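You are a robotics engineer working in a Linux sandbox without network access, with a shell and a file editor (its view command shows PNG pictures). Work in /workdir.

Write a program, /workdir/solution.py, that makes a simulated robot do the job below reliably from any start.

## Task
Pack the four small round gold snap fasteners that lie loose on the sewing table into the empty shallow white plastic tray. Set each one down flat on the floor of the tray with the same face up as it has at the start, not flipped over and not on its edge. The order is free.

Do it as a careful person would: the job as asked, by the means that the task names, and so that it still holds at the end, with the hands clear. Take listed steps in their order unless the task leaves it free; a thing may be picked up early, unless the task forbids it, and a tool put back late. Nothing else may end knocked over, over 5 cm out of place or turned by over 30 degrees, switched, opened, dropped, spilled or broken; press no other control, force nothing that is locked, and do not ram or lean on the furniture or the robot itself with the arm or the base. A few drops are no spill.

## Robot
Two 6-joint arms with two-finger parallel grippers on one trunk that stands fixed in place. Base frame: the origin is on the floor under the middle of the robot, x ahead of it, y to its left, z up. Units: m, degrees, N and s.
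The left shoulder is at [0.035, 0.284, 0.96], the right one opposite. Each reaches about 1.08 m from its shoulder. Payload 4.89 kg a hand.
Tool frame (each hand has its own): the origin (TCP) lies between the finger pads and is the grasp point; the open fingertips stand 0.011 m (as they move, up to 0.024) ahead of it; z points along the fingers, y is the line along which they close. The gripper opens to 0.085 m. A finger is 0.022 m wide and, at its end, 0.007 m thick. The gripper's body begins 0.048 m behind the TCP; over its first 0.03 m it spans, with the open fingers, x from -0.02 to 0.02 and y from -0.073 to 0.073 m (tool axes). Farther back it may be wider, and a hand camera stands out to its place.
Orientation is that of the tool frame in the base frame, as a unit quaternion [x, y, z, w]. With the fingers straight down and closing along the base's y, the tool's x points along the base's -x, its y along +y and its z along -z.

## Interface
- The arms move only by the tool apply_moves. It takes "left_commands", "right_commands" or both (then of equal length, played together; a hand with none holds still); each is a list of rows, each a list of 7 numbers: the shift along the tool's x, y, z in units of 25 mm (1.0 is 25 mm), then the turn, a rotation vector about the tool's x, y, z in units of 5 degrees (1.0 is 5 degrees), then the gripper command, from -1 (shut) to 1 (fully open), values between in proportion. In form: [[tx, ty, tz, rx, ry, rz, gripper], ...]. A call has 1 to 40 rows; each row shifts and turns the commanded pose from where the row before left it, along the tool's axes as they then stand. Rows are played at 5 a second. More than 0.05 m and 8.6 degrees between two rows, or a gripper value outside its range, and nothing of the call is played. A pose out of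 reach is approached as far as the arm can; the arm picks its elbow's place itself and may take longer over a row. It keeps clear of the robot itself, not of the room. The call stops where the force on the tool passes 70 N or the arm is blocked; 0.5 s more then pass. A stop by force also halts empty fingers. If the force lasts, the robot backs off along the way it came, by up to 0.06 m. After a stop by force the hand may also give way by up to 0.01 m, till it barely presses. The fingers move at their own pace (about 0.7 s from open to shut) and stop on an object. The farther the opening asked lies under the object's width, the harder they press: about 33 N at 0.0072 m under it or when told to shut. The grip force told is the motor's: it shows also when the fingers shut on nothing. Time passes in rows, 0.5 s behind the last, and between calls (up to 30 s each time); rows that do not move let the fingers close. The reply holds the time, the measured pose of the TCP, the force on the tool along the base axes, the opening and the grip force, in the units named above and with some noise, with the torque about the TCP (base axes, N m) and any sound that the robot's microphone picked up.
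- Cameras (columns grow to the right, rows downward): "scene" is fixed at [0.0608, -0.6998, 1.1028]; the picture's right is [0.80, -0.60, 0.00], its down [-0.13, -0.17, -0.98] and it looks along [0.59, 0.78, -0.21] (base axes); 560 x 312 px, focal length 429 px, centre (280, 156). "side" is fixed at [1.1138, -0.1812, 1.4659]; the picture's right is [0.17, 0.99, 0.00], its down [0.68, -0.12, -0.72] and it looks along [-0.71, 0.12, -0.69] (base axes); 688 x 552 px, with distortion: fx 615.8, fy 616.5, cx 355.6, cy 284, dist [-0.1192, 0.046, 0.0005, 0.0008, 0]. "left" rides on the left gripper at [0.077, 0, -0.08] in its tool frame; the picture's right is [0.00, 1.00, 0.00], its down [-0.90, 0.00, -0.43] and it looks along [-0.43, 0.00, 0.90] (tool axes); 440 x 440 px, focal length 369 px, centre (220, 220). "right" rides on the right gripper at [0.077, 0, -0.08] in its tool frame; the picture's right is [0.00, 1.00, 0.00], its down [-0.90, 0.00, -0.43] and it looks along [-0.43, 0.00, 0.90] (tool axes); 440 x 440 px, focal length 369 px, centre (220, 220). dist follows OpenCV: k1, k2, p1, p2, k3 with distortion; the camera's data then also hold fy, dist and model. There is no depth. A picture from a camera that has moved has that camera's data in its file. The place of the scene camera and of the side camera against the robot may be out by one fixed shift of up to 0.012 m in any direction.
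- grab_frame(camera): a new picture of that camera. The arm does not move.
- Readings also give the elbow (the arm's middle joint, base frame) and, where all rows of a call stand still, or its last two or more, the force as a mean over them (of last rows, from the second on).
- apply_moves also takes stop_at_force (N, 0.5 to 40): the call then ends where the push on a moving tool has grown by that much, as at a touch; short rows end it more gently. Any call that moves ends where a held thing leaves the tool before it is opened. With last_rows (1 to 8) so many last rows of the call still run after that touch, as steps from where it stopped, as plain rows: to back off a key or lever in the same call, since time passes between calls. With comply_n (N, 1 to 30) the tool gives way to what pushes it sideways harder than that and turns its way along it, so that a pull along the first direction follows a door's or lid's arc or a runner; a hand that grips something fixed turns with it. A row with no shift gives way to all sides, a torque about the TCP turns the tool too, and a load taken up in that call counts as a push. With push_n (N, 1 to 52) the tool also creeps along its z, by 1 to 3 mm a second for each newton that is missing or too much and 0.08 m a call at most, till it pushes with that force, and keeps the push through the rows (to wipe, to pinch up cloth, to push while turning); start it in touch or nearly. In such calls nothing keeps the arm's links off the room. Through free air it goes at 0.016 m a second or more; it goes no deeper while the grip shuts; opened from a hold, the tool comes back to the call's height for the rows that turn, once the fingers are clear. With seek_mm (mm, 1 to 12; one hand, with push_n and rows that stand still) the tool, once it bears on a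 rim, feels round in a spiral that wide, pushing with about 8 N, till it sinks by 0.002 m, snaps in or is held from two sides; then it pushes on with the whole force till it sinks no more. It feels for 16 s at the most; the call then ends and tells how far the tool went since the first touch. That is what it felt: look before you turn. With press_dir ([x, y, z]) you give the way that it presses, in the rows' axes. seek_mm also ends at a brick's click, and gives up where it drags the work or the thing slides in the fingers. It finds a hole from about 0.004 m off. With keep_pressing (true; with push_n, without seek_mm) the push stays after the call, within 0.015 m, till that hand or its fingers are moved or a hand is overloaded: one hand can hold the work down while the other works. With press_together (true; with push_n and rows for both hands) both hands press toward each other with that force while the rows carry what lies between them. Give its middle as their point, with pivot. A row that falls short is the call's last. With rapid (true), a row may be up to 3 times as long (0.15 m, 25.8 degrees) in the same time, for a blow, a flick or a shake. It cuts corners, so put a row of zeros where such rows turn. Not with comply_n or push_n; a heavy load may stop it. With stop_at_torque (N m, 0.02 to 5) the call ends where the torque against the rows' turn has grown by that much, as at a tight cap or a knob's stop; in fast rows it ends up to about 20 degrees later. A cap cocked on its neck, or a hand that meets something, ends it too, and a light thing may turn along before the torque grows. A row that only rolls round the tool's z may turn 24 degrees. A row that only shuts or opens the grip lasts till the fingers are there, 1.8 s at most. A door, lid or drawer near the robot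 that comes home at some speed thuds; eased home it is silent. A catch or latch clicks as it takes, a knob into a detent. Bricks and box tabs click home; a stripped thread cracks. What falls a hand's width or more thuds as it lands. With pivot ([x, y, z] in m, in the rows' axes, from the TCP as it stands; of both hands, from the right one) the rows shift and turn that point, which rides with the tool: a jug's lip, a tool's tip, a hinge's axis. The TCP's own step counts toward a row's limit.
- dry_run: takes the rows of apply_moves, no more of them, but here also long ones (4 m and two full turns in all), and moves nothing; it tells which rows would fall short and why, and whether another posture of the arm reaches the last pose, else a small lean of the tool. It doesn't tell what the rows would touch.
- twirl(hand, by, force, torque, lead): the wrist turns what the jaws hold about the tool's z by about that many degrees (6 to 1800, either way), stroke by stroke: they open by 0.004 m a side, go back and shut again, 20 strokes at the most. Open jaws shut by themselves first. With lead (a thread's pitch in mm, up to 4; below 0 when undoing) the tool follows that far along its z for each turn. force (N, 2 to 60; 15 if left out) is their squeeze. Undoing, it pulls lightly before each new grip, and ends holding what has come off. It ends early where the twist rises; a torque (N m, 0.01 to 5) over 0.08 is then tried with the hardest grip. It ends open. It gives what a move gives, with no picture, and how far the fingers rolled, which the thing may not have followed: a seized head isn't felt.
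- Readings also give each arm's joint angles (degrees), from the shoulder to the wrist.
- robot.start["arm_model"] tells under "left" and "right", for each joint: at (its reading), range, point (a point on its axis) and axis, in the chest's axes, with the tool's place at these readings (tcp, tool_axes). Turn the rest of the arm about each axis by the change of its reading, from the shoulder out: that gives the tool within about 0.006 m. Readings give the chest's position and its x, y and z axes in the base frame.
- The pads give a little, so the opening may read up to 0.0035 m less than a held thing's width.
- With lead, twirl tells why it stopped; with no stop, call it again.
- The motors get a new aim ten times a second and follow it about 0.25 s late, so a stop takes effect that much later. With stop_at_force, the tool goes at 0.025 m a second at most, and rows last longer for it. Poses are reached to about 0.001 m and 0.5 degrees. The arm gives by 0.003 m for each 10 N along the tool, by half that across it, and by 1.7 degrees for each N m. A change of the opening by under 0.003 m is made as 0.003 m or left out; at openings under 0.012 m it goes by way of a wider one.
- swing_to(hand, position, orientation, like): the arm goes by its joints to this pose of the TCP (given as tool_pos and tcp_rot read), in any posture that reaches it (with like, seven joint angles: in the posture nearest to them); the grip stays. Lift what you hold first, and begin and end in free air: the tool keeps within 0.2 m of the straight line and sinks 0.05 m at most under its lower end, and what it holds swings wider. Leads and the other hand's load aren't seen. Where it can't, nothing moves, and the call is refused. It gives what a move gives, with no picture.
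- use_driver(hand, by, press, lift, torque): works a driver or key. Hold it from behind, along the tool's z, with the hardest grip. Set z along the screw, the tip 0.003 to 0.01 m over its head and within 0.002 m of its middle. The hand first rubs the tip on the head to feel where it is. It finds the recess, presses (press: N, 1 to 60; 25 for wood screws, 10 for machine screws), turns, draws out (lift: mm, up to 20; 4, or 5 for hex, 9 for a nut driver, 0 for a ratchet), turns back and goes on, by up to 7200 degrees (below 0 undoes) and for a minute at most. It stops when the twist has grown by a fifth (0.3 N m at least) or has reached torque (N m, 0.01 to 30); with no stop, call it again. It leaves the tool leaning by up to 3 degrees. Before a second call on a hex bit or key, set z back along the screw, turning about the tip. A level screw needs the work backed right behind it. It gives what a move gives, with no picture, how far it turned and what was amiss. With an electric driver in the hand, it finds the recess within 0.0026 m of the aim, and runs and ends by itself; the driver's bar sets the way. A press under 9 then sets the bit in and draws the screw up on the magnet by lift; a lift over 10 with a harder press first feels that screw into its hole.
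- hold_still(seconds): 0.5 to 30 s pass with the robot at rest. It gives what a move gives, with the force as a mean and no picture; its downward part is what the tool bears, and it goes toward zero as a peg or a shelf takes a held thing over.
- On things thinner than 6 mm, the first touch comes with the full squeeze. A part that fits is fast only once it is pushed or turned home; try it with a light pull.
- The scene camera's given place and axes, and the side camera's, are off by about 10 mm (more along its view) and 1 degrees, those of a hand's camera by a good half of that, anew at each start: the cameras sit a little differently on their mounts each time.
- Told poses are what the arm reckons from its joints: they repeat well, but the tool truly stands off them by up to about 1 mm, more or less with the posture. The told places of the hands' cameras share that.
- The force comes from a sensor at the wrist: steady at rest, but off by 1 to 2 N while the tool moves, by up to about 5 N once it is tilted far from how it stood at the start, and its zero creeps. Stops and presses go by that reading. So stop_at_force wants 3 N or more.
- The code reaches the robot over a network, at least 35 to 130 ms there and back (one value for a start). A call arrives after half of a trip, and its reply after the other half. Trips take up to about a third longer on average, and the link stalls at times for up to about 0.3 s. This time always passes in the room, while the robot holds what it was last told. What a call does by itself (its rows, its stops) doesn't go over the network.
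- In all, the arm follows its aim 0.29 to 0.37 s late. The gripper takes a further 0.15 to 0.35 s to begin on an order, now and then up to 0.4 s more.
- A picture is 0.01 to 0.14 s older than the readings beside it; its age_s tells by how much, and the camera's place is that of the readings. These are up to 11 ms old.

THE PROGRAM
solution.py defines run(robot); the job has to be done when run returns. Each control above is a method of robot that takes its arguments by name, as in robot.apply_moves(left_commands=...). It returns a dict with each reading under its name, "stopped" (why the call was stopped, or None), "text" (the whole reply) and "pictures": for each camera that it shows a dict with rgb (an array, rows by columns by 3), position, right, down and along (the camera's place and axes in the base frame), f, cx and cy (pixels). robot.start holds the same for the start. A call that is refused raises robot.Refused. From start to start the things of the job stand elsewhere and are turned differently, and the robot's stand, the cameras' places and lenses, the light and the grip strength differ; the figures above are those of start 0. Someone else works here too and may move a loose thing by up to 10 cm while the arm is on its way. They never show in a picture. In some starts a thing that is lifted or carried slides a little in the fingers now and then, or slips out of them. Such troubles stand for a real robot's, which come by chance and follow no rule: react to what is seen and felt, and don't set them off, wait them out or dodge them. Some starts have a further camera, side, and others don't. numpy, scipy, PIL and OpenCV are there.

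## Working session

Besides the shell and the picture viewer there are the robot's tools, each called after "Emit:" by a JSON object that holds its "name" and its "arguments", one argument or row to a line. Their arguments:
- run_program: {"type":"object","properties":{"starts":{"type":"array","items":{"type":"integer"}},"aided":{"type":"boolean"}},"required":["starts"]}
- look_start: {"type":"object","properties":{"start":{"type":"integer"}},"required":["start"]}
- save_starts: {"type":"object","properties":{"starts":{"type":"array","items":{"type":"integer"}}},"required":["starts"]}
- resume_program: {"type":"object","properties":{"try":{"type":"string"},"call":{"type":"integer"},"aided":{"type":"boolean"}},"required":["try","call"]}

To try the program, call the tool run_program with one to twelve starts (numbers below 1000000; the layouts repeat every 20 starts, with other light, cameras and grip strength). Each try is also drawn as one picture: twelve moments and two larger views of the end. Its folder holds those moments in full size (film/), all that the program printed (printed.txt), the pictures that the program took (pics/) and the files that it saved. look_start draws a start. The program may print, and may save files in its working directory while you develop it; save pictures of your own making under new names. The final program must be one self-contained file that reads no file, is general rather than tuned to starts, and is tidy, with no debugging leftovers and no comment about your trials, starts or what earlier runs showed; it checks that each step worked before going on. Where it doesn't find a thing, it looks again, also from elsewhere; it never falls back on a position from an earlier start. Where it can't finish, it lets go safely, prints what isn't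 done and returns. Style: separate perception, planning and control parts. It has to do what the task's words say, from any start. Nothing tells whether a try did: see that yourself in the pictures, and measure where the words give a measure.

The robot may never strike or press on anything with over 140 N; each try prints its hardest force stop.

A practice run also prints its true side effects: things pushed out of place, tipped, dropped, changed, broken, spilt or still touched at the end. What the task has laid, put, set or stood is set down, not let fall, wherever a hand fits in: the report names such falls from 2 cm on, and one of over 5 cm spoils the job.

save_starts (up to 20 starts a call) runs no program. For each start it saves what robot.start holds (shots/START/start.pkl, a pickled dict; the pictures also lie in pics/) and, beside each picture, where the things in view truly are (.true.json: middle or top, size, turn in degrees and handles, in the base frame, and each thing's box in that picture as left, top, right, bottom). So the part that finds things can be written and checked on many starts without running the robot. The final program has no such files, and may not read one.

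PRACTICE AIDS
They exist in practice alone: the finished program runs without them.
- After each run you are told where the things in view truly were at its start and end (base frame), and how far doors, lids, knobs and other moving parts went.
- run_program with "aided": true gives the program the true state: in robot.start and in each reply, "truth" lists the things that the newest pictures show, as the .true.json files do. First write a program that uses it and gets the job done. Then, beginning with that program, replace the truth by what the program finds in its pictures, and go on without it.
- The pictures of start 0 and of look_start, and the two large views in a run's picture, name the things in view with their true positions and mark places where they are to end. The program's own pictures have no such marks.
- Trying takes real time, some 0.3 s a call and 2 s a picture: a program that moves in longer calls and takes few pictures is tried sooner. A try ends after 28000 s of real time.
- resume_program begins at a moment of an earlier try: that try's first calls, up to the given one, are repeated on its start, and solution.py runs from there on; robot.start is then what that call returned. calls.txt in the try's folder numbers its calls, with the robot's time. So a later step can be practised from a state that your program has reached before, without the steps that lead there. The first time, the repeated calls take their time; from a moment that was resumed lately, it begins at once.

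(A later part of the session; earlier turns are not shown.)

Emit:
{"name": "run_program", "arguments": {
  "starts": [0,1,2,3],
  "aided": true
}}

```text
start 0: the program ran to its end; ended at 201 s after 109 calls; force stops 0; side effects: none; picture: runs/003_start0/film.png
truly, at the start (base frame, m): snap fastener middle [0.569, -0.06, 0.802], turned 83.0 degrees; pod tray top [0.649, -0.21, 0.804], turned 131.0 degrees; snap fastener middle [0.591, -0.343, 0.802], turned 0.0 degrees; snap fastener middle [0.683, 0.109, 0.802], turned 3.0 degrees; snap fastener middle [0.552, 0.161, 0.802], turned 24.0 degrees; pincushion middle [0.862, 0.156, 0.831], turned 88.0 degrees; pod tray middle [0.649, -0.21, 0.817], turned 131.0 degrees; sewing machine stitch length dial middle [0.988, 0.182, 1.015], turned to 60.0 degrees (shut 0.0, open 120.0); leather tab middle [0.869, 0.056, 0.801], turned 178.0 degrees; quilted coaster middle [0.882, 0.306, 0.802], turned 88.0 degrees; sewing machine power switch middle [0.956, 0.203, 0.838], slid to 0.0 (shut 0.0, open 0.018); snap press lever middle [0.927, -0.096, 1.08], turned to -0.0 degrees (shut 0.0, open 40.0); sewing machine hand wheel middle [1.051, 0.117, 1.015], turned to -0.0 degrees (shut 0.0, open 360.0); snap press ram middle [0.944, -0.097, 0.938], slid to -0.0 (shut 0.0, open 0.06); thread spool middle [1.056, 0.28, 1.096], turned 88.0 degrees; quilted coaster middle [0.886, 0.446, 0.802], turned 88.0 degrees
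truly, at the end (base frame, m): snap fastener middle [0.615, -0.201, 0.806], turned 113.0 degrees; pod tray top [0.649, -0.21, 0.804], turned 131.0 degrees; snap fastener middle [0.681, -0.219, 0.806], turned 29.0 degrees; snap fastener middle [0.649, -0.177, 0.806], turned 33.0 degrees; snap fastener middle [0.65, -0.243, 0.806], turned 54.0 degrees
truly, parts that move: sewing machine stitch length dial turns from 0 (shut) to 120 (open) degrees: 60 at the start, 60 to 60 on the way, 60 at the end; sewing machine power switch slides from 0 (shut) to 18 (open) mm: 0 at the start, 0 to 0 on the way, 0 at the end; snap press lever turns from 0 (shut) to 40 (open) degrees: -0 at the start, -0 to -0 on the way, -0 at the end; sewing machine hand wheel turns from 0 (shut) to 360 (open) degrees: -0 at the start, -0 to -0 on the way, -0 at the end; snap press ram slides from 0 (shut) to 60 (open) mm: -0 at the start, -0 to -0 on the way, -0 at the end; glue gun stand switch slides from 0 (shut) to 18 (open) mm: 0 at the start, 0 to 0 on the way, 0 at the end
  find_snaps -> [Snap(0.5692,-0.0614 c1.00), Snap(0.6578,-0.1820 c0.63)]
    plan_grasp -> Spot(xy=array([ 0.5691, -0.0614]), yaw=0.0, room=0.04450010609280598)
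90 167.9 right 2 [0.5693, -0.0609, 0.8756] gap 0.03 0.0 F [0.1, 0.1, 0.4]  
91 170.6 right 10 [0.5694, -0.0609, 0.8362] gap 0.03 0.1 F [0.5, -0.3, 0.6]  
92 173.4 right 18 [0.5697, -0.0612, 0.824] gap 0.03 0.0 F [0.3, 0.1, 1.2] stopped in row 11 (right hand): the force on the tool changed by as much as was asked; the commanded pose now  
93 look right ['pick', 'run', 'run'] []
94 174.7 right 2 [0.5696, -0.061, 0.825] gap 0.03 0.0 F [0.4, -0.1, 0.3]  
95 177.2 right 6 [0.5696, -0.0611, 0.8251] gap 0.0149 32.4 F [0.3, 0.0, 0.6]  
96 179.3 right 7 [0.5698, -0.0609, 0.8702] gap 0.0149 32.5 F [0.6, 0.3, -0.2]  
    plan_place -> Spot(xy=array([ 0.6167, -0.2022]), yaw=30.0, room=0.01383422249477284)
97 181.9 right 9 [0.6165, -0.2022, 0.8702] gap 0.0149 33.0 F [0.2, 0.3, -0.1]  
98 look right ['put_in_tray', 'run', 'run'] []
99 184.3 right 8 [0.616, -0.2018, 0.8359] gap 0.0149 32.5 F [-0.3, 0.1, 0.6]  
100 186.3 right 10 [0.6161, -0.2019, 0.8291] gap 0.0149 32.5 F [0.3, -0.2, 0.6] stopped in row 7 (right hand): the force on the tool changed by as much as was asked; the commanded pose now l 
101 188.6 right 6 [0.6161, -0.2019, 0.8291] gap 0.0244 0.0 F [0.1, -0.4, 0.5]  
102 190.4 right 5 [0.6163, -0.2018, 0.8762] gap 0.0244 0.1 F [0.3, -0.4, -0.5]  
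103 191.5 right 2 [0.6163, -0.2018, 0.8761] gap 0.0244 0.0 F [0.2, -0.5, -0.3]  
104 look right ['look_from', 'put_in_tray', 'run'] []
    find_snaps -> [Snap(0.6174,-0.2016 c0.92), Snap(0.6542,-0.2447 c0.98), Snap(0.6533,-0.1760 c1.03), Snap(0.6876,-0.2227 c0.44)]
105 193.9 right 8 [0.6158, -0.2019, 0.954] gap 0.0244 0.1 F [0.3, -0.4, -0.5]  
106 196.0 right 7 [0.6278, -0.2108, 0.9941] gap 0.0244 0.0 F [0.1, 0.1, -0.3]  
107 look right ['look_from', 'look_at_tray', 'put_in_tray'] []
    find_tray -> (Tray(xy=array([ 0.6489, -0.2112]), yaw=130.8833885202183), 0.8135593220338984, 1.0)
    find_snaps -> [Snap(0.6164,-0.2025 c0.80), Snap(0.6511,-0.1775 c0.84), Snap(0.6523,-0.2447 c0.82), Snap(0.6839,-0.2198 c0.81)]
108 197.3 left 2 [0.4401, 0.4996, 1.1036] gap 0.0238 0.1 F [0.0, 0.0, -0.6]  
109 201.2 right 16 [0.4386, -0.4989, 1.1033] gap 0.0244 0.1 F [0.7, -0.4, -0.1]  
packed 4 loose 0
table 0.8001002399985601 mounts [(array([-0.3668,  3.4257, -1.3336]), array([0.0266, 0.0452, 0.0303])), (array([ 2.5394, -3.4073,  3.6023]), array([-0.0134,  0.3263,  0.1406]))]

start 1: the program ran to its end; ended at 256 s after 146 calls; force stops 0; side effects: none; picture: runs/003_start1/film.png
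truly, at the start (base frame, m): snap fastener middle [0.717, -0.337, 0.802], turned 141.0 degrees; pod tray top [0.685, -0.011, 0.804], turned 73.0 degrees; snap fastener middle [0.684, -0.404, 0.802], turned -28.0 degrees; snap fastener middle [0.65, 0.128, 0.802], turned -32.0 degrees; snap fastener middle [0.743, 0.349, 0.802], turned 31.0 degrees; pincushion middle [0.847, 0.203, 0.831], turned 87.0 degrees; gift bow middle [0.813, -0.466, 0.811], turned 87.0 degrees; pod tray middle [0.685, -0.011, 0.817], turned 73.0 degrees; sewing machine stitch length dial middle [0.974, 0.226, 1.015], turned to 60.0 degrees (shut 0.0, open 120.0); little wreath middle [0.859, -0.338, 0.811], turned 87.0 degrees; leather tab middle [0.852, 0.103, 0.801], turned 177.0 degrees; quilted coaster middle [0.87, 0.352, 0.802], turned 87.0 degrees; sewing machine power switch middle [0.942, 0.248, 0.838], slid to 0.0 (shut 0.0, open 0.018); snap press lever middle [0.907, -0.05, 1.08], turned to -0.0 degrees (shut 0.0, open 40.0); sewing machine hand wheel middle [1.035, 0.16, 1.015], turned to -0.0 degrees (shut 0.0, open 360.0); quilted coaster middle [0.877, 0.492, 0.802], turned 87.0 degrees
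truly, at the end (base frame, m): snap fastener middle [0.673, 0.021, 0.806], turned 134.0 degrees; pod tray top [0.685, -0.011, 0.804], turned 73.0 degrees; snap fastener middle [0.71, 0.008, 0.806], turned -28.0 degrees; snap fastener middle [0.695, -0.041, 0.806], turned -1.0 degrees; snap fastener middle [0.662, -0.032, 0.811], turned -115.0 degrees
truly, parts that move: sewing machine stitch length dial turns from 0 (shut) to 120 (open) degrees: 60 at the start, 60 to 60 on the way, 60 at the end; sewing machine power switch slides from 0 (shut) to 18 (open) mm: 0 at the start, 0 to 0 on the way, 0 at the end; snap press lever turns from 0 (shut) to 40 (open) degrees: -0 at the start, -0 to -0 on the way, -0 at the end; sewing machine hand wheel turns from 0 (shut) to 360 (open) degrees: -0 at the start, -0 to -0 on the way, -0 at the end; snap press ram slides from 0 (shut) to 60 (open) mm: -0 at the start, -0 to -0 on the way, -0 at the end
-0.0361 c0.99), Snap(0.7125,0.0144 c0.94), Snap(0.6733,0.0265 c0.63)]
    plan_grasp -> Spot(xy=array([ 0.6602, -0.1106]), yaw=75.0, room=0.004615388900855527)
127 220.8 right 2 [0.6606, -0.1113, 0.8751] gap 0.0295 0.1 F [-0.2, 0.0, 0.7]  
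128 223.5 right 10 [0.6604, -0.1111, 0.8355] gap 0.0295 0.2 F [-0.4, 0.4, 0.4]  
129 226.5 right 18 [0.6605, -0.1112, 0.8231] gap 0.0295 0.0 F [-0.5, -0.4, 1.2] stopped in row 12 (right hand): the force on the tool changed by as much as was asked; the commanded pose now  
130 look right ['pick', 'run', 'run'] []
131 227.7 right 2 [0.6603, -0.1111, 0.8242] gap 0.0295 0.0 F [-0.3, -0.4, 0.4]  
132 230.0 right 6 [0.6603, -0.1111, 0.8242] gap 0.0147 19.4 F [-0.3, -0.3, 0.1]  
133 232.1 right 7 [0.6604, -0.1112, 0.8698] gap 0.0147 19.5 F [-0.4, -0.3, -0.1]  
    plan_place -> Spot(xy=array([ 0.6568, -0.0306]), yaw=-7.5, room=0.014230454018945486)
134 236.4 right 18 [0.6572, -0.031, 0.8698] gap 0.0147 19.4 F [-0.1, 0.0, 0.2]  
135 look right ['put_in_tray', 'run', 'run'] []
136 238.8 right 8 [0.6572, -0.0312, 0.835] gap 0.0147 19.7 F [-0.4, -0.5, 0.6]  
137 240.9 right 10 [0.6575, -0.0309, 0.8283] gap 0.0147 20.0 F [-0.4, -0.4, 1.0] stopped in row 8 (right hand): the force on the tool changed by as much as was asked; the commanded pose now l 
138 243.2 right 6 [0.6575, -0.0309, 0.8283] gap 0.0245 0.2 F [-0.6, -0.5, 0.5]  
139 244.8 right 5 [0.6572, -0.0309, 0.8752] gap 0.0245 0.0 F [-0.2, 0.0, -0.1]  
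140 245.9 right 2 [0.6571, -0.0309, 0.8751] gap 0.0245 0.1 F [-0.1, -0.2, -0.1]  
141 look right ['look_from', 'put_in_tray', 'run'] []
    find_snaps -> [Snap(0.6733,0.0235 c0.91), Snap(0.6654,-0.0316 c0.68), Snap(0.6967,-0.0408 c0.97), Snap(0.7098,0.0118 c0.39)]
142 248.3 right 8 [0.657, -0.0309, 0.9532] gap 0.0245 0.1 F [-0.6, 0.0, 0.1]  
143 249.6 right 3 [0.662, -0.0101, 0.994] gap 0.0245 0.1 F [-0.7, 0.2, 0.6]  
144 look right ['look_from', 'look_at_tray', 'put_in_tray'] []
    find_tray -> (Tray(xy=array([ 0.6813, -0.0091]), yaw=72.5627296241501), 0.7627118644067796, 1.0)
    find_snaps -> [Snap(0.6718,0.0229 c0.72), Snap(0.6950,-0.0404 c0.76), Snap(0.7109,0.0095 c0.77)]
145 250.8 left 2 [0.4391, 0.4974, 1.1066] gap 0.0235 0.0 F [-0.2, -0.1, -0.1]  
146 256.1 right 23 [0.4412, -0.5006, 1.1041] gap 0.0245 0.0 F [-0.2, 0.1, 0.1]  
packed 3 loose 0
table 0.799600047999952 mounts [(array([-1.567 , -0.0695, -4.9607]), array([-0.2392,  0.1623,  0.0589])), (array([ 1.3525, -9.2998,  9.4445]), array([ 0.1191, -0.2256,  0.0766]))]

start 2: the program ran to its end; ended at 241 s after 134 calls; force stops 0; side effects: none; picture: runs/003_start2/film.png
truly, at the start (base frame, m): snap fastener middle [0.514, -0.092, 0.802], turned 25.0 degrees; pod tray top [0.509, 0.021, 0.804], turned -87.0 degrees; snap fastener middle [0.648, -0.222, 0.802], turned -110.0 degrees; snap fastener middle [0.575, 0.452, 0.802], turned 50.0 degrees; snap fastener middle [0.611, 0.225, 0.802], turned 65.0 degrees; pod tray middle [0.509, 0.021, 0.817], turned -87.0 degrees; pincushion middle [0.742, 0.325, 0.831], turned 96.0 degrees; leather tab middle [0.761, 0.227, 0.801], turned -174.0 degrees; sewing machine stitch length dial middle [0.863, 0.367, 1.015], turned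 to 60.0 degrees (shut 0.0, open 120.0); snap press lever middle [0.839, 0.083, 1.08], turned to -0.0 degrees (shut 0.0, open 40.0); sewing machine power switch middle [0.828, 0.384, 0.838], slid to 0.0 (shut 0.0, open 0.018); quilted coaster middle [0.742, 0.476, 0.802], turned 96.0 degrees; snap press ram middle [0.856, 0.085, 0.938], slid to -0.0 (shut 0.0, open 0.06); sewing machine hand wheel middle [0.934, 0.311, 1.015], turned to -0.0 degrees (shut 0.0, open 360.0); little wreath middle [0.834, -0.208, 0.811], turned 96.0 degrees; sewing machine middle [0.914, 0.513, 0.943], turned -84.0 degrees
truly, at the end (base frame, m): snap fastener middle [0.523, 0.048, 0.806], turned 114.0 degrees; pod tray top [0.509, 0.021, 0.804], turned -87.0 degrees; snap fastener middle [0.489, 0.047, 0.806], turned -111.0 degrees; snap fastener middle [0.49, -0.006, 0.806], turned 50.0 degrees; snap fastener middle [0.527, -0.013, 0.806], turned 66.0 degrees; quilted coaster middle [0.742, 0.476, 0.802], turned 96.0 degrees; quilted coaster middle [0.728, 0.615, 0.802], turned 96.0 degrees; thimble middle [0.683, 0.711, 0.811], turned 96.0 degrees; pincushion middle [0.742, 0.325, 0.831], turned 96.0 degrees
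truly, parts that move: sewing machine stitch length dial turns from 0 (shut) to 120 (open) degrees: 60 at the start, 60 to 60 on the way, 60 at the end; snap press lever turns from 0 (shut) to 40 (open) degrees: -0 at the start, -0 to -0 on the way, -0 at the end; sewing machine power switch slides from 0 (shut) to 18 (open) mm: 0 at the start, 0 to 0 on the way, 0 at the end; snap press ram slides from 0 (shut) to 60 (open) mm: -0 at the start, -0 to -0 on the way, -0 at the end; sewing machine hand wheel turns from 0 (shut) to 360 (open) degrees: -0 at the start, -0 to -0 on the way, -0 at the end; glue gun stand switch slides from 0 (shut) to 18 (open) mm: 0 at the start, 0 to 0 on the way, 0 at the end
114 217.0 right 5 [0.8933, -0.6849, 0.8752] gap 0.0299 0.0 F [0.2, 0.7, 0.5]  
115 look right ['look_from', 'sight', 'pick'] []
    find_snaps -> [Snap(0.8930,-0.6924 c0.50)]
Setback: the snap moved while it was looked at
116 219.5 right 8 [0.8929, -0.6852, 0.9529] gap 0.0299 0.0 F [0.8, 1.5, -0.5]  
117 220.7 right 2 [0.8824, -0.6817, 0.9529] gap 0.0299 0.1 F [0.1, 0.3, -0.5]  
118 look right ['look_from', 'sight', 'pick'] []
    find_snaps -> [Snap(0.9102,-0.7165 c0.55)]
    plan_grasp -> Spot(xy=array([ 0.9102, -0.7165]), yaw=0.0, room=0.7021312043206396)
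119 222.6 right 5 [0.886, -0.708, 0.8751] gap 0.0299 0.0 F [0.4, 0.9, -0.2]  
120 look right ['look_from', 'sight', 'pick'] []
    find_snaps -> [Snap(0.8885,-0.7078 c0.52), Snap(0.9129,-0.7465 c0.29), Snap(0.9466,-0.7314 c0.49)]
Setback: the snap moved while it was looked at
121 225.1 right 8 [0.8859, -0.708, 0.9526] gap 0.0299 0.0 F [0.5, 0.5, 0.1]  
122 226.3 right 2 [0.8748, -0.7043, 0.9532] gap 0.0299 0.0 F [0.0, 0.3, -0.5]  
123 look right ['look_from', 'sight', 'pick'] []
    find_snaps -> [Snap(0.9046,-0.7043 c0.55), Snap(0.9636,-0.7378 c0.75)]
    plan_grasp -> Spot(xy=array([ 0.9046, -0.7043]), yaw=0.0, room=0.023835036689009464)
124 228.2 right 5 [0.8891, -0.6988, 0.8749] gap 0.0299 0.0 F [-0.4, 0.3, -0.2]  
125 look right ['look_from', 'sight', 'pick'] []
    find_snaps -> [Snap(0.8906,-0.7012 c0.50)]
Setback: the snap moved while it was looked at
126 230.7 right 8 [0.8894, -0.6988, 0.9524] gap 0.0299 0.0 F [0.2, 0.6, -0.3]  
127 231.8 right 2 [0.8735, -0.7062, 0.9528] gap 0.0299 0.0 F [0.8, 0.9, 0.4]  
128 look right ['look_from', 'sight', 'pick'] []
    find_snaps -> [Snap(0.9040,-0.7064 c0.55)]
Setback: the snap isn't where it was
129 233.1 right 2 [0.8736, -0.7061, 0.9526] gap 0.0299 0.0 F [0.5, 1.2, 0.2]  
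130 look right ['look_from', 'sight', 'pick'] []
    find_snaps -> [Snap(0.9041,-0.7114 c0.53)]
Setback: the snap isn't where it was
131 234.4 right 2 [0.8736, -0.7061, 0.9527] gap 0.0299 0.1 F [0.7, 1.4, 0.4]  
132 look right ['look_from', 'sight', 'pick'] []
    find_snaps -> [Snap(0.9040,-0.7062 c0.55)]
Setback: the snap isn't where it was
133 235.7 left 2 [0.4394, 0.5003, 1.1035] gap 0.0245 0.1 F [-0.1, 0.2, 0.1]  
134 240.7 right 21 [0.44, -0.5, 1.1043] gap 0.0299 0.2 F [0.0, 0.6, 0.4]  
packed 4 loose 3
table 0.799600047999904 mounts [(array([ 0.6327, -2.542 ,  5.2121]), array([0.2741, 0.6487, 0.3638])), (array([ 2.7509, -0.5853,  3.8252]), array([ 0.2195, -0.3722, -0.155 ]))]

start 3: the program ran to its end; ended at 224 s after 112 calls; force stops 0; side effects: none; picture: runs/003_start3/film.png
truly, at the start (base frame, m): snap fastener middle [0.671, -0.311, 0.802], turned 152.0 degrees; pod tray top [0.66, -0.162, 0.804], turned 98.0 degrees; snap fastener middle [0.705, -0.378, 0.802], turned -66.0 degrees; snap fastener middle [0.769, 0.128, 0.802], turned -162.0 degrees; snap fastener middle [0.593, 0.135, 0.802], turned -66.0 degrees; pincushion middle [0.853, 0.155, 0.831], turned 84.0 degrees; leather tab middle [0.852, 0.055, 0.801], turned 174.0 degrees; sewing machine stitch length dial middle [0.981, 0.172, 1.015], turned to 60.0 degrees (shut 0.0, open 120.0); snap press lever middle [0.898, -0.101, 1.08], turned to -0.0 degrees (shut 0.0, open 40.0); pod tray middle [0.66, -0.162, 0.817], turned 98.0 degrees; sewing machine power switch middle [0.949, 0.195, 0.838], slid to 0.0 (shut 0.0, open 0.018); snap press ram middle [0.915, -0.103, 0.938], slid to -0.0 (shut 0.0, open 0.06); quilted coaster middle [0.884, 0.303, 0.802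], turned 84.0 degrees; sewing machine hand wheel middle [1.038, 0.102, 1.015], turned to -0.0 degrees (shut 0.0, open 360.0); gift bow middle [0.781, -0.511, 0.811], turned 84.0 degrees; thread spool middle [1.055, 0.264, 1.096], turned 84.0 degrees
truly, at the end (base frame, m): snap fastener middle [0.671, -0.311, 0.802], turned 152.0 degrees; pod tray top [0.66, -0.162, 0.804], turned 98.0 degrees; snap fastener middle [0.705, -0.378, 0.802], turned -66.0 degrees; snap fastener middle [0.769, 0.128, 0.802], turned -162.0 degrees; snap fastener middle [0.593, 0.135, 0.802], turned -66.0 degrees
truly, parts that move: sewing machine stitch length dial turns from 0 (shut) to 120 (open) degrees: 60 at the start, 60 to 60 on the way, 60 at the end; snap press lever turns from 0 (shut) to 40 (open) degrees: -0 at the start, -0 to -0 on the way, -0 at the end; sewing machine power switch slides from 0 (shut) to 18 (open) mm: 0 at the start, 0 to 0 on the way, 0 at the end; snap press ram slides from 0 (shut) to 60 (open) mm: -0 at the start, -0 to -0 on the way, -0 at the end; sewing machine hand wheel turns from 0 (shut) to 360 (open) degrees: -0 at the start, -0 to -0 on the way, -0 at the end
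)]
    plan_grasp -> Spot(xy=array([0.7693, 0.1279]), yaw=0.0, room=0.1573726622623201)
91 177.7 left 2 [0.7697, 0.1282, 0.8957] gap 0.03 0.2 F [0.7, 0.3, -0.4]  
92 180.4 left 10 [0.7698, 0.1282, 0.8559] gap 0.03 0.0 F [1.0, 0.0, 0.3]  
93 184.8 left 18 [0.77, 0.1282, 0.8317] gap 0.03 0.1 F [0.5, -0.2, 0.0]  
Setback: the fingers didn't come down on the table
94 188.1 left 13 [0.7696, 0.1284, 0.9741] gap 0.03 0.1 F [-0.2, 0.7, 0.3]  
95 189.3 left 2 [0.7696, 0.1284, 0.974] gap 0.03 0.0 F [-0.1, 0.8, 0.5]  
96 look left ['look_from', 'sight', 'pick'] []
    find_snaps -> [Snap(0.7696,0.1277 c1.10)]
    plan_grasp -> Spot(xy=array([0.7696, 0.1277]), yaw=0.0, room=0.1576452372159048)
97 191.1 left 5 [0.7695, 0.1273, 0.8962] gap 0.03 0.0 F [-0.5, 0.3, -0.6]  
98 look left ['look_from', 'sight', 'pick'] []
    find_snaps -> [Snap(0.7694,0.1275 c1.08)]
    plan_grasp -> Spot(xy=array([0.7694, 0.1275]), yaw=0.0, room=0.15749749867830548)
99 192.4 left 2 [0.7696, 0.1273, 0.8963] gap 0.03 0.0 F [-0.3, 0.2, -0.4]  
100 195.2 left 10 [0.7697, 0.1275, 0.8561] gap 0.03 0.1 F [0.3, 0.1, -0.7]  
101 199.5 left 18 [0.7692, 0.1279, 0.8328] gap 0.03 0.0 F [0.2, 0.4, -0.5]  
Setback: the fingers didn't come down on the table
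102 202.8 left 13 [0.7693, 0.1277, 0.9744] gap 0.03 0.0 F [0.1, 0.1, -0.3]  
103 204.0 left 2 [0.7693, 0.1277, 0.9743] gap 0.03 0.0 F [0.2, 0.3, -0.5]  
104 look left ['look_from', 'sight', 'pick'] []
    find_snaps -> [Snap(0.7695,0.1276 c1.12)]
    plan_grasp -> Spot(xy=array([0.7695, 0.1276]), yaw=0.0, room=0.1575244836686816)
105 205.8 left 5 [0.7697, 0.1276, 0.8968] gap 0.03 0.0 F [0.6, 0.1, -0.5]  
106 look left ['look_from', 'sight', 'pick'] []
    find_snaps -> [Snap(0.7694,0.1277 c1.08)]
    plan_grasp -> Spot(xy=array([0.7694, 0.1277]), yaw=0.0, room=0.15744574407029405)
107 207.2 left 2 [0.7697, 0.1276, 0.8969] gap 0.03 0.0 F [0.6, 0.3, -0.3]  
108 209.9 left 10 [0.7699, 0.1276, 0.8567] gap 0.03 0.0 F [-0.6, 0.5, 0.2]  
109 214.2 left 18 [0.7697, 0.128, 0.8328] gap 0.03 0.0 F [0.7, -0.1, 0.4]  
Setback: the fingers didn't come down on the table
110 217.6 left 13 [0.7693, 0.1283, 0.9751] gap 0.03 0.0 F [-0.3, 0.3, -0.3]  
111 222.7 left 22 [0.441, 0.5002, 1.1073] gap 0.03 0.1 F [-0.1, -0.1, -1.0]  
112 223.9 right 2 [0.4399, -0.5008, 1.1039] gap 0.085 0.0 F [-0.6, -0.2, -0.4]  
packed 0 loose 4
table 0.8178000000000001 mounts [(array([-0.4469,  8.5909,  1.3859]), array([ 0.2893, -0.1836, -0.0591])), (array([0., 0., 0.]), array([0., 0., 0.]))]
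```

```bash
cd /workdir; ls runs/003_start1; grep -v 'plan_\|find_tray' runs/003_start1/printed.txt | cut -c1-230 | sed -n '105,190p'
```

```text
calls.txt
film
film.png
looks.pkl
pics
printed.txt
solution.py
    find_snaps -> [Snap(0.6912,-0.3985 c1.29)]
81 145.7 right 9 [0.6886, -0.4045, 0.875] gap 0.03 0.0 F [-0.4, 0.0, 0.3]  
82 look right ['look_from', 'sight', 'pick'] []
    find_snaps -> [Snap(0.6925,-0.4054 c1.25), Snap(0.7296,-0.3322 c1.25)]
83 147.0 right 2 [0.6823, -0.4032, 0.875] gap 0.03 0.1 F [-0.2, 0.3, 0.4]  
84 149.7 right 10 [0.6822, -0.4032, 0.8354] gap 0.03 0.1 F [-0.5, 0.2, 0.2]  
85 152.6 right 18 [0.6815, -0.4031, 0.8231] gap 0.03 0.0 F [-0.5, -0.1, 1.0] stopped in row 12 (right hand): the force on the tool changed by as much as was asked; the commanded pose now  
86 look right ['pick', 'run', 'run'] []
87 153.8 right 2 [0.6814, -0.403, 0.8244] gap 0.03 0.0 F [-0.4, -0.1, 0.3]  
88 156.1 right 6 [0.6815, -0.4031, 0.8244] gap 0.014 20.4 F [-0.2, 0.0, 0.5]  
89 158.2 right 7 [0.6817, -0.4031, 0.8694] gap 0.014 20.5 F [-0.3, 0.0, -0.2]  
90 163.5 right 23 [0.708, 0.0087, 0.8702] gap 0.014 20.6 F [-0.1, -0.3, 0.3]  
91 look right ['put_in_tray', 'run', 'run'] []
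92 165.9 right 8 [0.7079, 0.0087, 0.8352] gap 0.014 20.6 F [-0.6, 0.1, 0.4]  
93 168.2 right 10 [0.7079, 0.0089, 0.8282] gap 0.014 20.3 F [-0.5, 0.2, 1.1] stopped in row 9 (right hand): the force on the tool changed by as much as was asked; the commanded pose now l 
94 170.5 right 6 [0.7079, 0.0089, 0.8282] gap 0.024 0.0 F [-0.1, 0.4, 0.8]  
95 172.2 right 5 [0.7083, 0.0091, 0.8753] gap 0.024 0.0 F [0.0, 0.1, -0.2]  
96 173.2 right 2 [0.7084, 0.0091, 0.8752] gap 0.024 0.0 F [-0.1, 0.3, -0.1]  
97 look right ['look_from', 'put_in_tray', 'run'] []
    find_snaps -> [Snap(0.6953,-0.0427 c1.00), Snap(0.7117,0.0084 c1.00)]
98 175.6 right 8 [0.7079, 0.009, 0.9537] gap 0.024 0.0 F [-0.3, 0.2, 0.0]  
99 177.1 right 4 [0.6638, -0.0113, 0.9936] gap 0.024 0.1 F [-0.1, -0.1, 0.3]  
100 look right ['look_from', 'look_at_tray', 'put_in_tray'] []
    find_snaps -> [Snap(0.6619,-0.1109 c0.39), Snap(0.6958,-0.0415 c0.77), Snap(0.7117,0.0086 c0.78)]
101 180.8 right 14 [0.7182, -0.3358, 0.9531] gap 0.03 0.1 F [-0.2, 0.5, 0.1]  
102 look right ['look_from', 'sight', 'pick'] []
    find_snaps -> [Snap(0.7163,-0.3360 c1.03)]
103 182.6 right 5 [0.7171, -0.3362, 0.8749] gap 0.03 0.2 F [0.1, 0.1, 0.6]  
104 look right ['look_from', 'sight', 'pick'] []
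    find_snaps -> [Snap(0.7165,-0.3362 c1.08)]
105 183.8 right 2 [0.7171, -0.3362, 0.8751] gap 0.03 0.0 F [-0.1, -0.3, 0.7]  
106 186.5 right 10 [0.7171, -0.3365, 0.8356] gap 0.03 0.0 F [-0.2, -0.2, -0.2]  
107 189.3 right 18 [0.7174, -0.3363, 0.8232] gap 0.03 0.0 F [0.1, -0.1, 0.5] stopped in row 11 (right hand): the force on the tool changed by as much as was asked; the commanded pose now  
108 look right ['pick', 'run', 'run'] []
109 190.5 right 2 [0.7174, -0.3363, 0.8242] gap 0.03 0.1 F [-0.2, -0.1, 0.5]  
110 192.8 right 6 [0.7174, -0.3363, 0.8243] gap 0.0147 18.1 F [0.0, 0.1, 0.3]  
111 194.9 right 7 [0.7171, -0.3364, 0.8696] gap 0.0147 17.9 F [-0.2, -0.3, 0.1]  
112 199.6 right 20 [0.6722, 0.021, 0.8702] gap 0.0147 18.2 F [-0.2, -0.5, 0.2]  
113 look right ['put_in_tray', 'run', 'run'] []
114 202.2 right 8 [0.6725, 0.0209, 0.8356] gap 0.0147 18.1 F [-0.3, 0.0, 0.3]  
115 204.5 right 10 [0.6723, 0.0211, 0.8282] gap 0.0147 17.7 F [-0.4, 0.3, 0.9] stopped in row 9 (right hand): the force on the tool changed by as much as was asked; the commanded pose now l 
116 206.8 right 6 [0.6723, 0.0211, 0.8282] gap 0.0235 0.0 F [0.0, 0.4, 0.3]  
117 208.5 right 5 [0.6724, 0.0211, 0.8752] gap 0.0235 0.0 F [-0.3, 0.1, 0.3]  
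118 209.7 right 2 [0.6724, 0.0211, 0.8751] gap 0.0235 0.1 F [-0.4, 0.0, 0.0]  
119 look right ['look_from', 'put_in_tray', 'run'] []
    find_snaps -> [Snap(0.6735,0.0211 c0.91), Snap(0.6969,-0.0433 c1.02), Snap(0.7132,0.0076 c1.01)]
120 212.1 right 8 [0.6722, 0.0207, 0.9537] gap 0.0235 0.2 F [-0.6, 0.2, -0.1]  
121 213.5 right 4 [0.6623, -0.0104, 0.9938] gap 0.0235 0.2 F [-0.6, 0.1, 0.0]  
122 look right ['look_from', 'look_at_tray', 'put_in_tray'] []
    find_snaps -> [Snap(0.6622,-0.1105 c0.42), Snap(0.6725,0.0219 c0.71), Snap(0.6959,-0.0416 c0.77), Snap(0.7118,0.0085 c0.77)]
123 215.6 right 6 [0.6625, -0.1113, 0.9536] gap 0.0295 0.1 F [-0.2, 0.3, 0.2]  
124 look right ['look_from', 'sight', 'pick'] []
    find_snaps -> [Snap(0.6633,-0.1070 c0.50), Snap(0.6736,0.0241 c0.89), Snap(0.6965,-0.0393 c0.86), Snap(0.7125,0.0108 c0.90)]
125 219.6 right 16 [0.6636, -0.1078, 0.8748] gap 0.0295 0.2 F [0.3, 0.1, 0.3]  
126 look right ['look_from', 'sight', 'pick'] []
    find_snaps -> [Snap(0.6621,-0.1040 c0.85), Snap(0.6967,-0.0361 c0.99), Snap(0.7125,0.0144 c0.94), Snap(0.6733,0.0265 c0.63)]
127 220.8 right 2 [0.6606, -0.1113, 0.8751] gap 0.0295 0.1 F [-0.2, 0.0, 0.7]  
128 223.5 right 10 [0.6604, -0.1111, 0.8355] gap 0.0295 0.2 F [-0.4, 0.4, 0.4]  
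129 226.5 right 18 [0.6605, -0.1112, 0.8231] gap 0.0295 0.0 F [-0.5, -0.4, 1.2] stopped in row 12 (right hand): the force on the tool changed by as much as was asked; the commanded pose now  
130 look right ['pick', 'run', 'run'] []
131 227.7 right 2 [0.6603, -0.1111, 0.8242] gap 0.0295 0.0 F [-0.3, -0.4, 0.4]  
132 230.0 right 6 [0.6603, -0.1111, 0.8242] gap 0.0147 19.4 F [-0.3, -0.3, 0.1]  
133 232.1 right 7 [0.6604, -0.1112, 0.8698] gap 0.0147 19.5 F [-0.4, -0.3, -0.1]  
134 236.4 right 18 [0.6572, -0.031, 0.8698] gap 0.0147 19.4 F [-0.1, 0.0, 0.2]  
135 look right ['put_in_tray', 'run', 'run'] []
136 238.8 right 8 [0.6572, -0.0312, 0.835] gap 0.0147 19.7 F [-0.4, -0.5, 0.6]  
137 240.9 right 10 [0.6575, -0.0309, 0.8283] gap 0.0147 20.0 F [-0.4, -0.4, 1.0] stopped in row 8 (right hand): the force on the tool changed by as much as was asked; the commanded pose now l 
138 243.2 right 6 [0.6575, -0.0309, 0.8283] gap 0.0245 0.2 F [-0.6, -0.5, 0.5]  
139 244.8 right 5 [0.6572, -0.0309, 0.8752] gap 0.0245 0.0 F [-0.2, 0.0, -0.1]  
140 245.9 right 2 [0.6571, -0.0309, 0.8751] gap 0.0245 0.1 F [-0.1, -0.2, -0.1]  
141 look right ['look_from', 'put_in_tray', 'run'] []
    find_snaps -> [Snap(0.6733,0.0235 c0.91), Snap(0.6654,-0.0316 c0.68), Snap(0.6967,-0.0408 c0.97), Snap(0.7098,0.0118 c0.39)]
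142 248.3 right 8 [0.657, -0.0309, 0.9532] gap 0.0245 0.1 F [-0.6, 0.0, 0.1]  
143 249.6 right 3 [0.662, -0.0101, 0.994] gap 0.0245 0.1 F [-0.7, 0.2, 0.6]  
144 look right ['look_from', 'look_at_tray', 'put_in_tray'] []
    find_snaps -> [Snap(0.6718,0.0229 c0.72), Snap(0.6950,-0.0404 c0.76), Snap(0.7109,0.0095 c0.77)]
145 250.8 left 2 [0.4391, 0.4974, 1.1066] gap 0.0235 0.0 F [-0.2, -0.1, -0.1]  
146 256.1 right 23 [0.4412, -0.5006, 1.1041] gap 0.0245 0.0 F [-0.2, 0.1, 0.1]  
packed 3 loose 0
table 0.799600047999952 mounts [(array([-1.567 , -0.0695, -4.9607]), array([-0.2392,  0.1623,  0.0589])), (array([ 1.3525, -9.2998,  9.4445]), array([ 0.1191, -0.2256,  0.0766]))]
```

```bash
cd /workdir; grep -v 'plan_\|find_tray' runs/003_start1/printed.txt | cut -c1-260 | sed -n '28,80p'; cat > dev/show.py <<'E'
import sys,pickle,cv2,numpy as np
L=pickle.load(open(sys.argv[1]+'/looks.pkl','rb'))
lo,hi=int(sys.argv[2]),int(sys.argv[3]); cols=int(sys.argv[4]) if len(sys.argv)>4 else 4
ims=[]
for l in L:
    if lo<=l['n']<=hi:
        im=l['pic']['rgb'][...,::-1].copy(); cv2.putText(im,'%d %s %s'%(l['n'],l['side'][0],'/'.join(s[:9] for s in l['stack'][1:3])),(5,18),0,0.5,(0,255,0),1); ims.append(im)
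while len(ims)%cols: ims.append(np.zeros_like(ims[0]))
cv2.imwrite('/workdir/pics/a.png',np.vstack([np.hstack(ims[k:k+cols]) for k in range(0,len(ims),cols)]))
E
python3 dev/show.py runs/003_start1 122 145
```

```text
18 look left ['look_from', 'sight', 'pick'] []
    find_snaps -> [Snap(0.7410,0.3493 c0.88)]
19 42.9 left 2 [0.7431, 0.3479, 0.8817] gap 0.0305 0.1 F [-0.3, 0.5, 0.3]  
20 45.5 left 10 [0.7429, 0.3479, 0.8421] gap 0.0305 0.0 F [-0.5, -0.1, 0.5]  
21 49.4 left 18 [0.7429, 0.3476, 0.8236] gap 0.0305 0.0 F [0.1, -0.1, 1.0] stopped in row 16 (left hand): the force on the tool changed by as much as was asked; the commanded pose now l 
22 look left ['pick', 'run', 'run'] []
23 50.6 left 2 [0.7428, 0.3478, 0.8247] gap 0.0305 0.0 F [0.2, 0.1, -0.1]  
24 52.9 left 6 [0.7428, 0.3478, 0.8247] gap 0.0145 20.2 F [0.0, 0.2, -0.2]  
25 55.0 left 7 [0.7425, 0.3475, 0.869] gap 0.014 19.6 F [-0.3, -0.1, -0.3]  
26 57.6 left 22 [0.7198, 0.1832, 0.8691] gap 0.0073 0.1 F [-0.6, 1.0, 0.0] stopped in row 10 (left hand): the held thing left the tool; the commanded pose is now the measured one 
27 59.9 left 6 [0.7199, 0.1832, 0.8691] gap 0.0305 0.0 F [-0.3, 0.0, -0.1]  
28 look left ['check_hold', 'put_in_tray', 'run'] []
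    find_snaps -> [Snap(0.6518,0.1282 c1.01), Snap(0.7285,0.2505 c1.02)]
29 62.3 left 8 [0.7197, 0.1834, 0.9533] gap 0.0305 0.0 F [-0.1, -0.5, -0.4]  
30 63.4 left 2 [0.7197, 0.1834, 0.9532] gap 0.0305 0.1 F [0.2, -0.3, -0.2]  
31 look left ['look_from', 'check_hold', 'put_in_tray'] []
    find_snaps -> [Snap(0.6516,0.1280 c1.03), Snap(0.7290,0.2511 c1.06)]
Setback: the snap slipped out of the fingers
32 65.0 left 4 [0.7293, 0.2512, 0.9534] gap 0.0305 0.0 F [-0.3, -0.8, 0.1]  
33 look left ['look_from', 'sight', 'pick'] []
    find_snaps -> [Snap(0.6517,0.1292 c1.00), Snap(0.7294,0.2526 c0.99)]
34 66.8 left 5 [0.7299, 0.2523, 0.8753] gap 0.0305 0.0 F [0.0, 0.0, 0.9]  
35 look left ['look_from', 'sight', 'pick'] []
    find_snaps -> [Snap(0.7290,0.2524 c0.98)]
36 68.1 left 2 [0.7299, 0.2524, 0.8756] gap 0.0305 0.0 F [-0.4, -0.3, 0.7]  
37 70.7 left 10 [0.729, 0.252, 0.8359] gap 0.0305 0.1 F [-0.1, -0.4, 0.6]  
38 73.7 left 18 [0.7294, 0.2522, 0.8236] gap 0.0305 0.1 F [0.3, -0.3, 1.1] stopped in row 12 (left hand): the force on the tool changed by as much as was asked; the commanded pose now l 
39 look left ['pick', 'run', 'run'] []
40 74.9 left 2 [0.7294, 0.252, 0.8248] gap 0.0305 0.0 F [-0.4, 0.2, 0.2]  
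41 77.2 left 6 [0.7294, 0.2521, 0.8248] gap 0.014 20.1 F [-0.4, 0.0, 0.1]  
42 79.2 left 7 [0.7294, 0.2521, 0.8689] gap 0.014 20.6 F [0.0, 0.3, -0.4]  
43 83.5 left 17 [0.6896, -0.0357, 0.8688] gap 0.014 20.1 F [0.1, 0.3, -0.1]  
44 look left ['put_in_tray', 'run', 'run'] []
45 85.9 left 8 [0.6899, -0.0358, 0.9532] gap 0.014 20.5 F [-0.5, -0.1, -0.1]  
46 87.3 left 4 [0.6608, -0.0048, 0.9933] gap 0.0065 0.1 F [-0.4, -0.2, -0.2] stopped in row 4 (left hand): the held thing left the tool; the commanded pose is now the measured one ['heard: thud']
Setback: the left arm didn't get to its viewpoint
47 89.4 left 7 [0.6507, 0.1285, 0.9538] gap 0.0305 0.1 F [-0.1, -0.7, 0.4]  
48 look left ['look_from', 'sight', 'pick'] []
    find_snaps -> [Snap(0.6499,0.1271 c0.94)]
49 92.2 left 9 [0.6498, 0.1272, 0.8754] gap 0.0305 0.0 F [-0.3, -0.1, 0.3]  
50 look left ['look_from', 'sight', 'pick'] []
    find_snaps -> [Snap(0.6493,0.1267 c0.89)]
51 93.4 left 2 [0.6487, 0.127, 0.8759] gap 0.0305 0.0 F [0.3, 0.0, 0.3]  
52 96.1 left 10 [0.6489, 0.1268, 0.8365] gap 0.0305 0.0 F [-0.5, -0.2, 0.8]  
53 98.9 left 18 [0.6487, 0.1268, 0.8237] gap 0.0305 0.2 F [-0.5, 0.1, 1.2] stopped in row 11 (left hand): the force on the tool changed by as much as was asked; the commanded pose now l 
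54 look left ['pick', 'run', 'run'] []
55 100.1 left 2 [0.6486, 0.127, 0.8246] gap 0.0305 0.1 F [-0.1, -0.2, 0.2]  
56 102.4 left 6 [0.6486, 0.127, 0.8245] gap 0.0147 15.4 F [-0.7, -0.3, 0.6]  
57 104.5 left 7 [0.6484, 0.1267, 0.8692] gap 0.0147 15.9 F [-0.5, 0.1, 0.1]  
58 107.2 left 10 [0.6908, -0.036, 0.8691] gap 0.0147 15.2 F [0.0, 0.3, -0.1]  
59 look left ['put_in_tray', 'run', 'run'] []
60 109.6 left 8 [0.6908, -0.0361, 0.9529] gap 0.0147 15.5 F [-0.4, 0.2, -0.4]  
61 111.2 left 4 [0.6621, -0.0053, 0.9927] gap 0.0147 14.8 F [0.3, -0.2, -0.1]  
```

View /workdir/pics/a.png

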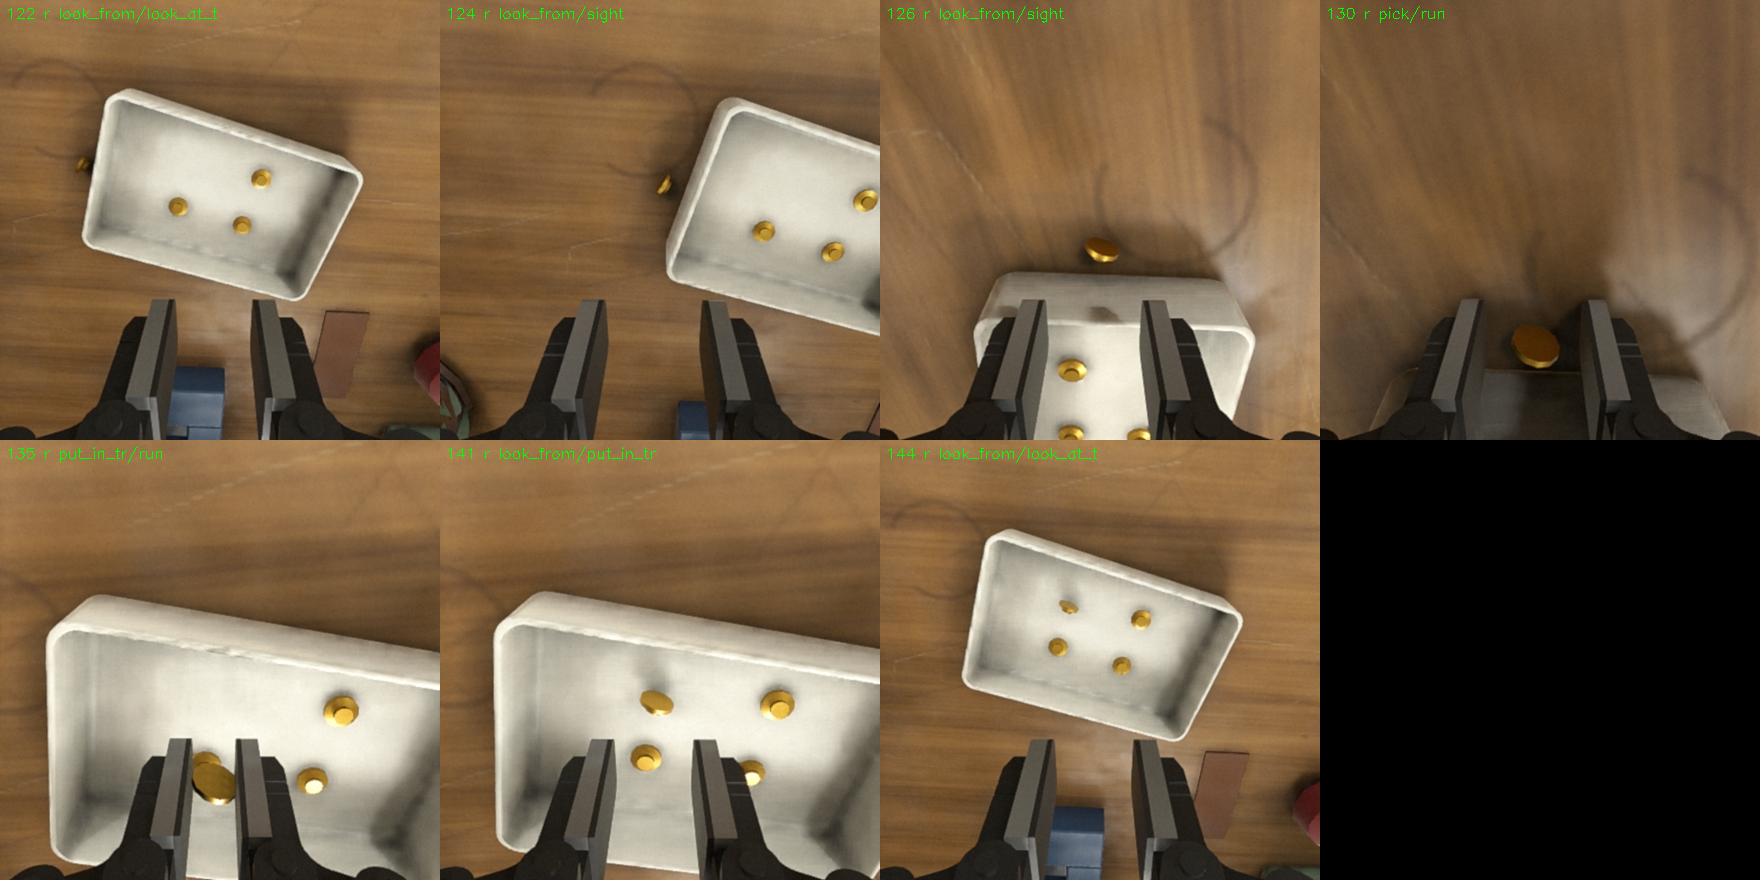

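```bash
cd /workdir; python3 - <<'E'
import pickle,sys
sys.path.insert(0,'dev')
from core import *
L=pickle.load(open('runs/003_start1/looks.pkl','rb'))
print(L[-1]['truth'])
L=pickle.load(open('runs/003_start2/looks.pkl','rb'))
ims=[l['pic']['rgb'][...,::-1] for l in L[:4]]+[l['pic']['rgb'][...,::-1] for l in L if l['n'] in (115,118)]
L=pickle.load(open('runs/003_start1/looks.pkl','rb'))
ims+=[l['pic']['rgb'][...,::-1] for l in L if l['n'] in (28,44)]
cv2.imwrite('pics/a.png',np.vstack([np.hstack(ims[:4]),np.hstack(ims[4:8])]))
E
for i in 0 1 2 3; do grep -A14 find_table runs/003_start$i/printed.txt | cut -c1-200; done
```

```text
[{'name': 'snap fastener', 'centre': [0.673, 0.021, 0.806], 'size': [0.015, 0.015, 0.005], 'yaw': 134.0, 'tilt': 0, 'foot_top_z': [0.804, 0.809]}, {'name': 'snap fastener', 'centre': [0.71, 0.008, 0.806], 'size': [0.015, 0.015, 0.005], 'yaw': -28.0, 'tilt': 0, 'foot_top_z': [0.804, 0.809]}, {'name': 'snap fastener', 'centre': [0.695, -0.041, 0.806], 'size': [0.015, 0.015, 0.005], 'yaw': -1.0, 'tilt': 0, 'foot_top_z': [0.804, 0.809]}, {'name': 'snap fastener', 'centre': [0.662, -0.032, 0.811], 'size': [0.015, 0.015, 0.005], 'yaw': -115.0, 'tilt': 90, 'foot_top_z': [0.801, 0.821]}, {'name': 'pod tray', 'centre': [0.685, -0.011, 0.817], 'size': [0.17, 0.11, 0.035], 'yaw': 73.0, 'tilt': 0, 'foot_top_z': [0.8, 0.835]}]
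    find_table_height -> 0.7983000000000002
    find_tray -> (None, 0.0, 0.0)
    find_tray -> (Tray(xy=array([ 0.6548, -0.2107]), yaw=132.64923803150936), 0.9576271186440678, 0.5929203539823009)
    find_tray -> (None, 0.0, 0.0)
    find_tray -> (None, 0.0, 0.0)
    find_tray -> (Tray(xy=array([ 0.6546, -0.2112]), yaw=130.69223206336102), 0.3474576271186441, 1.0)
    find_tray -> (Tray(xy=array([ 0.6528, -0.2102]), yaw=131.19791214160466), 0.9152542372881356, 0.8888888888888888)
    find_snaps -> [Snap(0.5505,0.1615 c0.95), Snap(0.6808,0.1105 c0.93)]
    find_snaps -> [Snap(0.5736,-0.0566 c1.11), Snap(0.5970,-0.3464 c1.15), Snap(0.9657,-0.3404 c0.30)]
    find_snaps -> []
    find_snaps -> [Snap(0.5485,0.1618 c0.85), Snap(0.5676,-0.0578 c0.99), Snap(0.6800,0.1106 c0.94)]
    find_snaps -> [Snap(0.5966,-0.3432 c1.08)]
    find_snaps -> [Snap(0.5726,-0.0600 c1.06), Snap(0.5958,-0.3497 c1.10), Snap(0.6903,0.1145 c1.17)]
11 34.1 left 21 [0.6894, 0.1149, 0.9525] gap 0.03 0.0 F [-0.2, 0.4, -0.8]  
12 look left ['look_from', 'sight', 'pick'] []
    find_table_height -> 0.8056000000000001
    find_tray -> (None, 0.0, 0.0)
    find_tray -> (None, 0.0, 0.0)
    find_tray -> (None, 0.0, 0.0)
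    find_tray -> (Tray(xy=array([ 0.681 , -0.0047]), yaw=72.72190283908775), 0.788135593220339, 1.0)
    find_tray -> (None, 0.0, 0.0)
    find_tray -> (Tray(xy=array([ 0.6875, -0.0141]), yaw=73.35005771108294), 0.7711864406779662, 0.7582417582417582)
    find_snaps -> [Snap(0.6500,0.1336 c0.89), Snap(0.7397,0.3454 c0.93)]
    find_snaps -> [Snap(0.6871,-0.4062 c0.99), Snap(0.7218,-0.3374 c1.01)]
    find_snaps -> [Snap(0.7366,0.3518 c0.92)]
    find_snaps -> [Snap(0.6486,0.1294 c0.90), Snap(0.7386,0.3425 c0.99)]
    find_snaps -> [Snap(0.6905,-0.4056 c1.04), Snap(0.7256,-0.3373 c1.04)]
    find_snaps -> [Snap(0.7216,-0.3428 c1.00)]
11 32.2 left 16 [0.7389, 0.3432, 0.9601] gap 0.0305 0.1 F [-0.3, 0.2, 0.2]  
12 look left ['look_from', 'sight', 'pick'] []
    find_table_height -> 0.8019000000000002
    find_tray -> (None, 0.0, 0.0)
    find_tray -> (Tray(xy=array([0.508 , 0.0125]), yaw=93.02613514904237), 0.6694915254237288, 1.0)
    find_tray -> (None, 0.0, 0.0)
    find_tray -> (Tray(xy=array([0.5092, 0.0264]), yaw=91.62601643836318), 0.9322033898305084, 0.6090909090909091)
    find_tray -> (None, 0.0, 0.0)
    find_tray -> (Tray(xy=array([0.5077, 0.0126]), yaw=92.82414104239092), 0.7033898305084746, 0.963855421686747)
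    find_snaps -> [Snap(0.5785,0.4590 c0.64), Snap(0.6116,0.2262 c1.02)]
    find_snaps -> [Snap(0.5120,-0.0973 c1.04), Snap(0.6465,-0.2277 c0.97)]
    find_snaps -> [Snap(0.5781,0.4566 c0.96), Snap(0.6108,0.2240 c1.01)]
    find_snaps -> [Snap(0.6140,0.2309 c1.05)]
    find_snaps -> [Snap(0.6451,-0.2278 c0.90), Snap(0.9070,-0.6350 c0.97)]
    find_snaps -> [Snap(0.5116,-0.0973 c1.06), Snap(0.6456,-0.2277 c0.92)]
11 33.3 left 15 [0.614, 0.2314, 0.9556] gap 0.0302 0.1 F [-0.2, 0.4, -0.1]  
12 look left ['look_from', 'sight', 'pick'] []
    find_table_height -> 0.8178000000000001
    find_tray -> (None, 0.0, 0.0)
    find_tray -> (None, 0.0, 0.0)
    find_tray -> (None, 0.0, 0.0)
    find_tray -> (None, 0.0, 0.0)
    find_tray -> (None, 0.0, 0.0)
    find_tray -> (Tray(xy=array([ 0.6523, -0.1554]), yaw=98.10550579621011), 1.0, 0.6271186440677966)
    find_snaps -> [Snap(0.5825,0.1345 c1.00), Snap(0.7573,0.1281 c0.96)]
    find_snaps -> [Snap(0.6599,-0.3098 c0.87), Snap(0.6923,-0.3730 c0.80)]
    find_snaps -> []
    find_snaps -> [Snap(0.5824,0.1340 c1.00), Snap(0.7569,0.1277 c0.96)]
    find_snaps -> [Snap(0.6605,-0.3123 c0.86), Snap(0.6928,-0.3754 c0.88)]
    find_snaps -> [Snap(0.6635,-0.2963 c0.87), Snap(0.6955,-0.3597 c0.91), Snap(0.7578,0.1184 c0.86)]
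11 33.8 left 22 [0.758, 0.118, 0.9716] gap 0.03 0.1 F [0.2, -0.1, 0.0]  
12 look left ['look_from', 'sight', 'pick'] []
```

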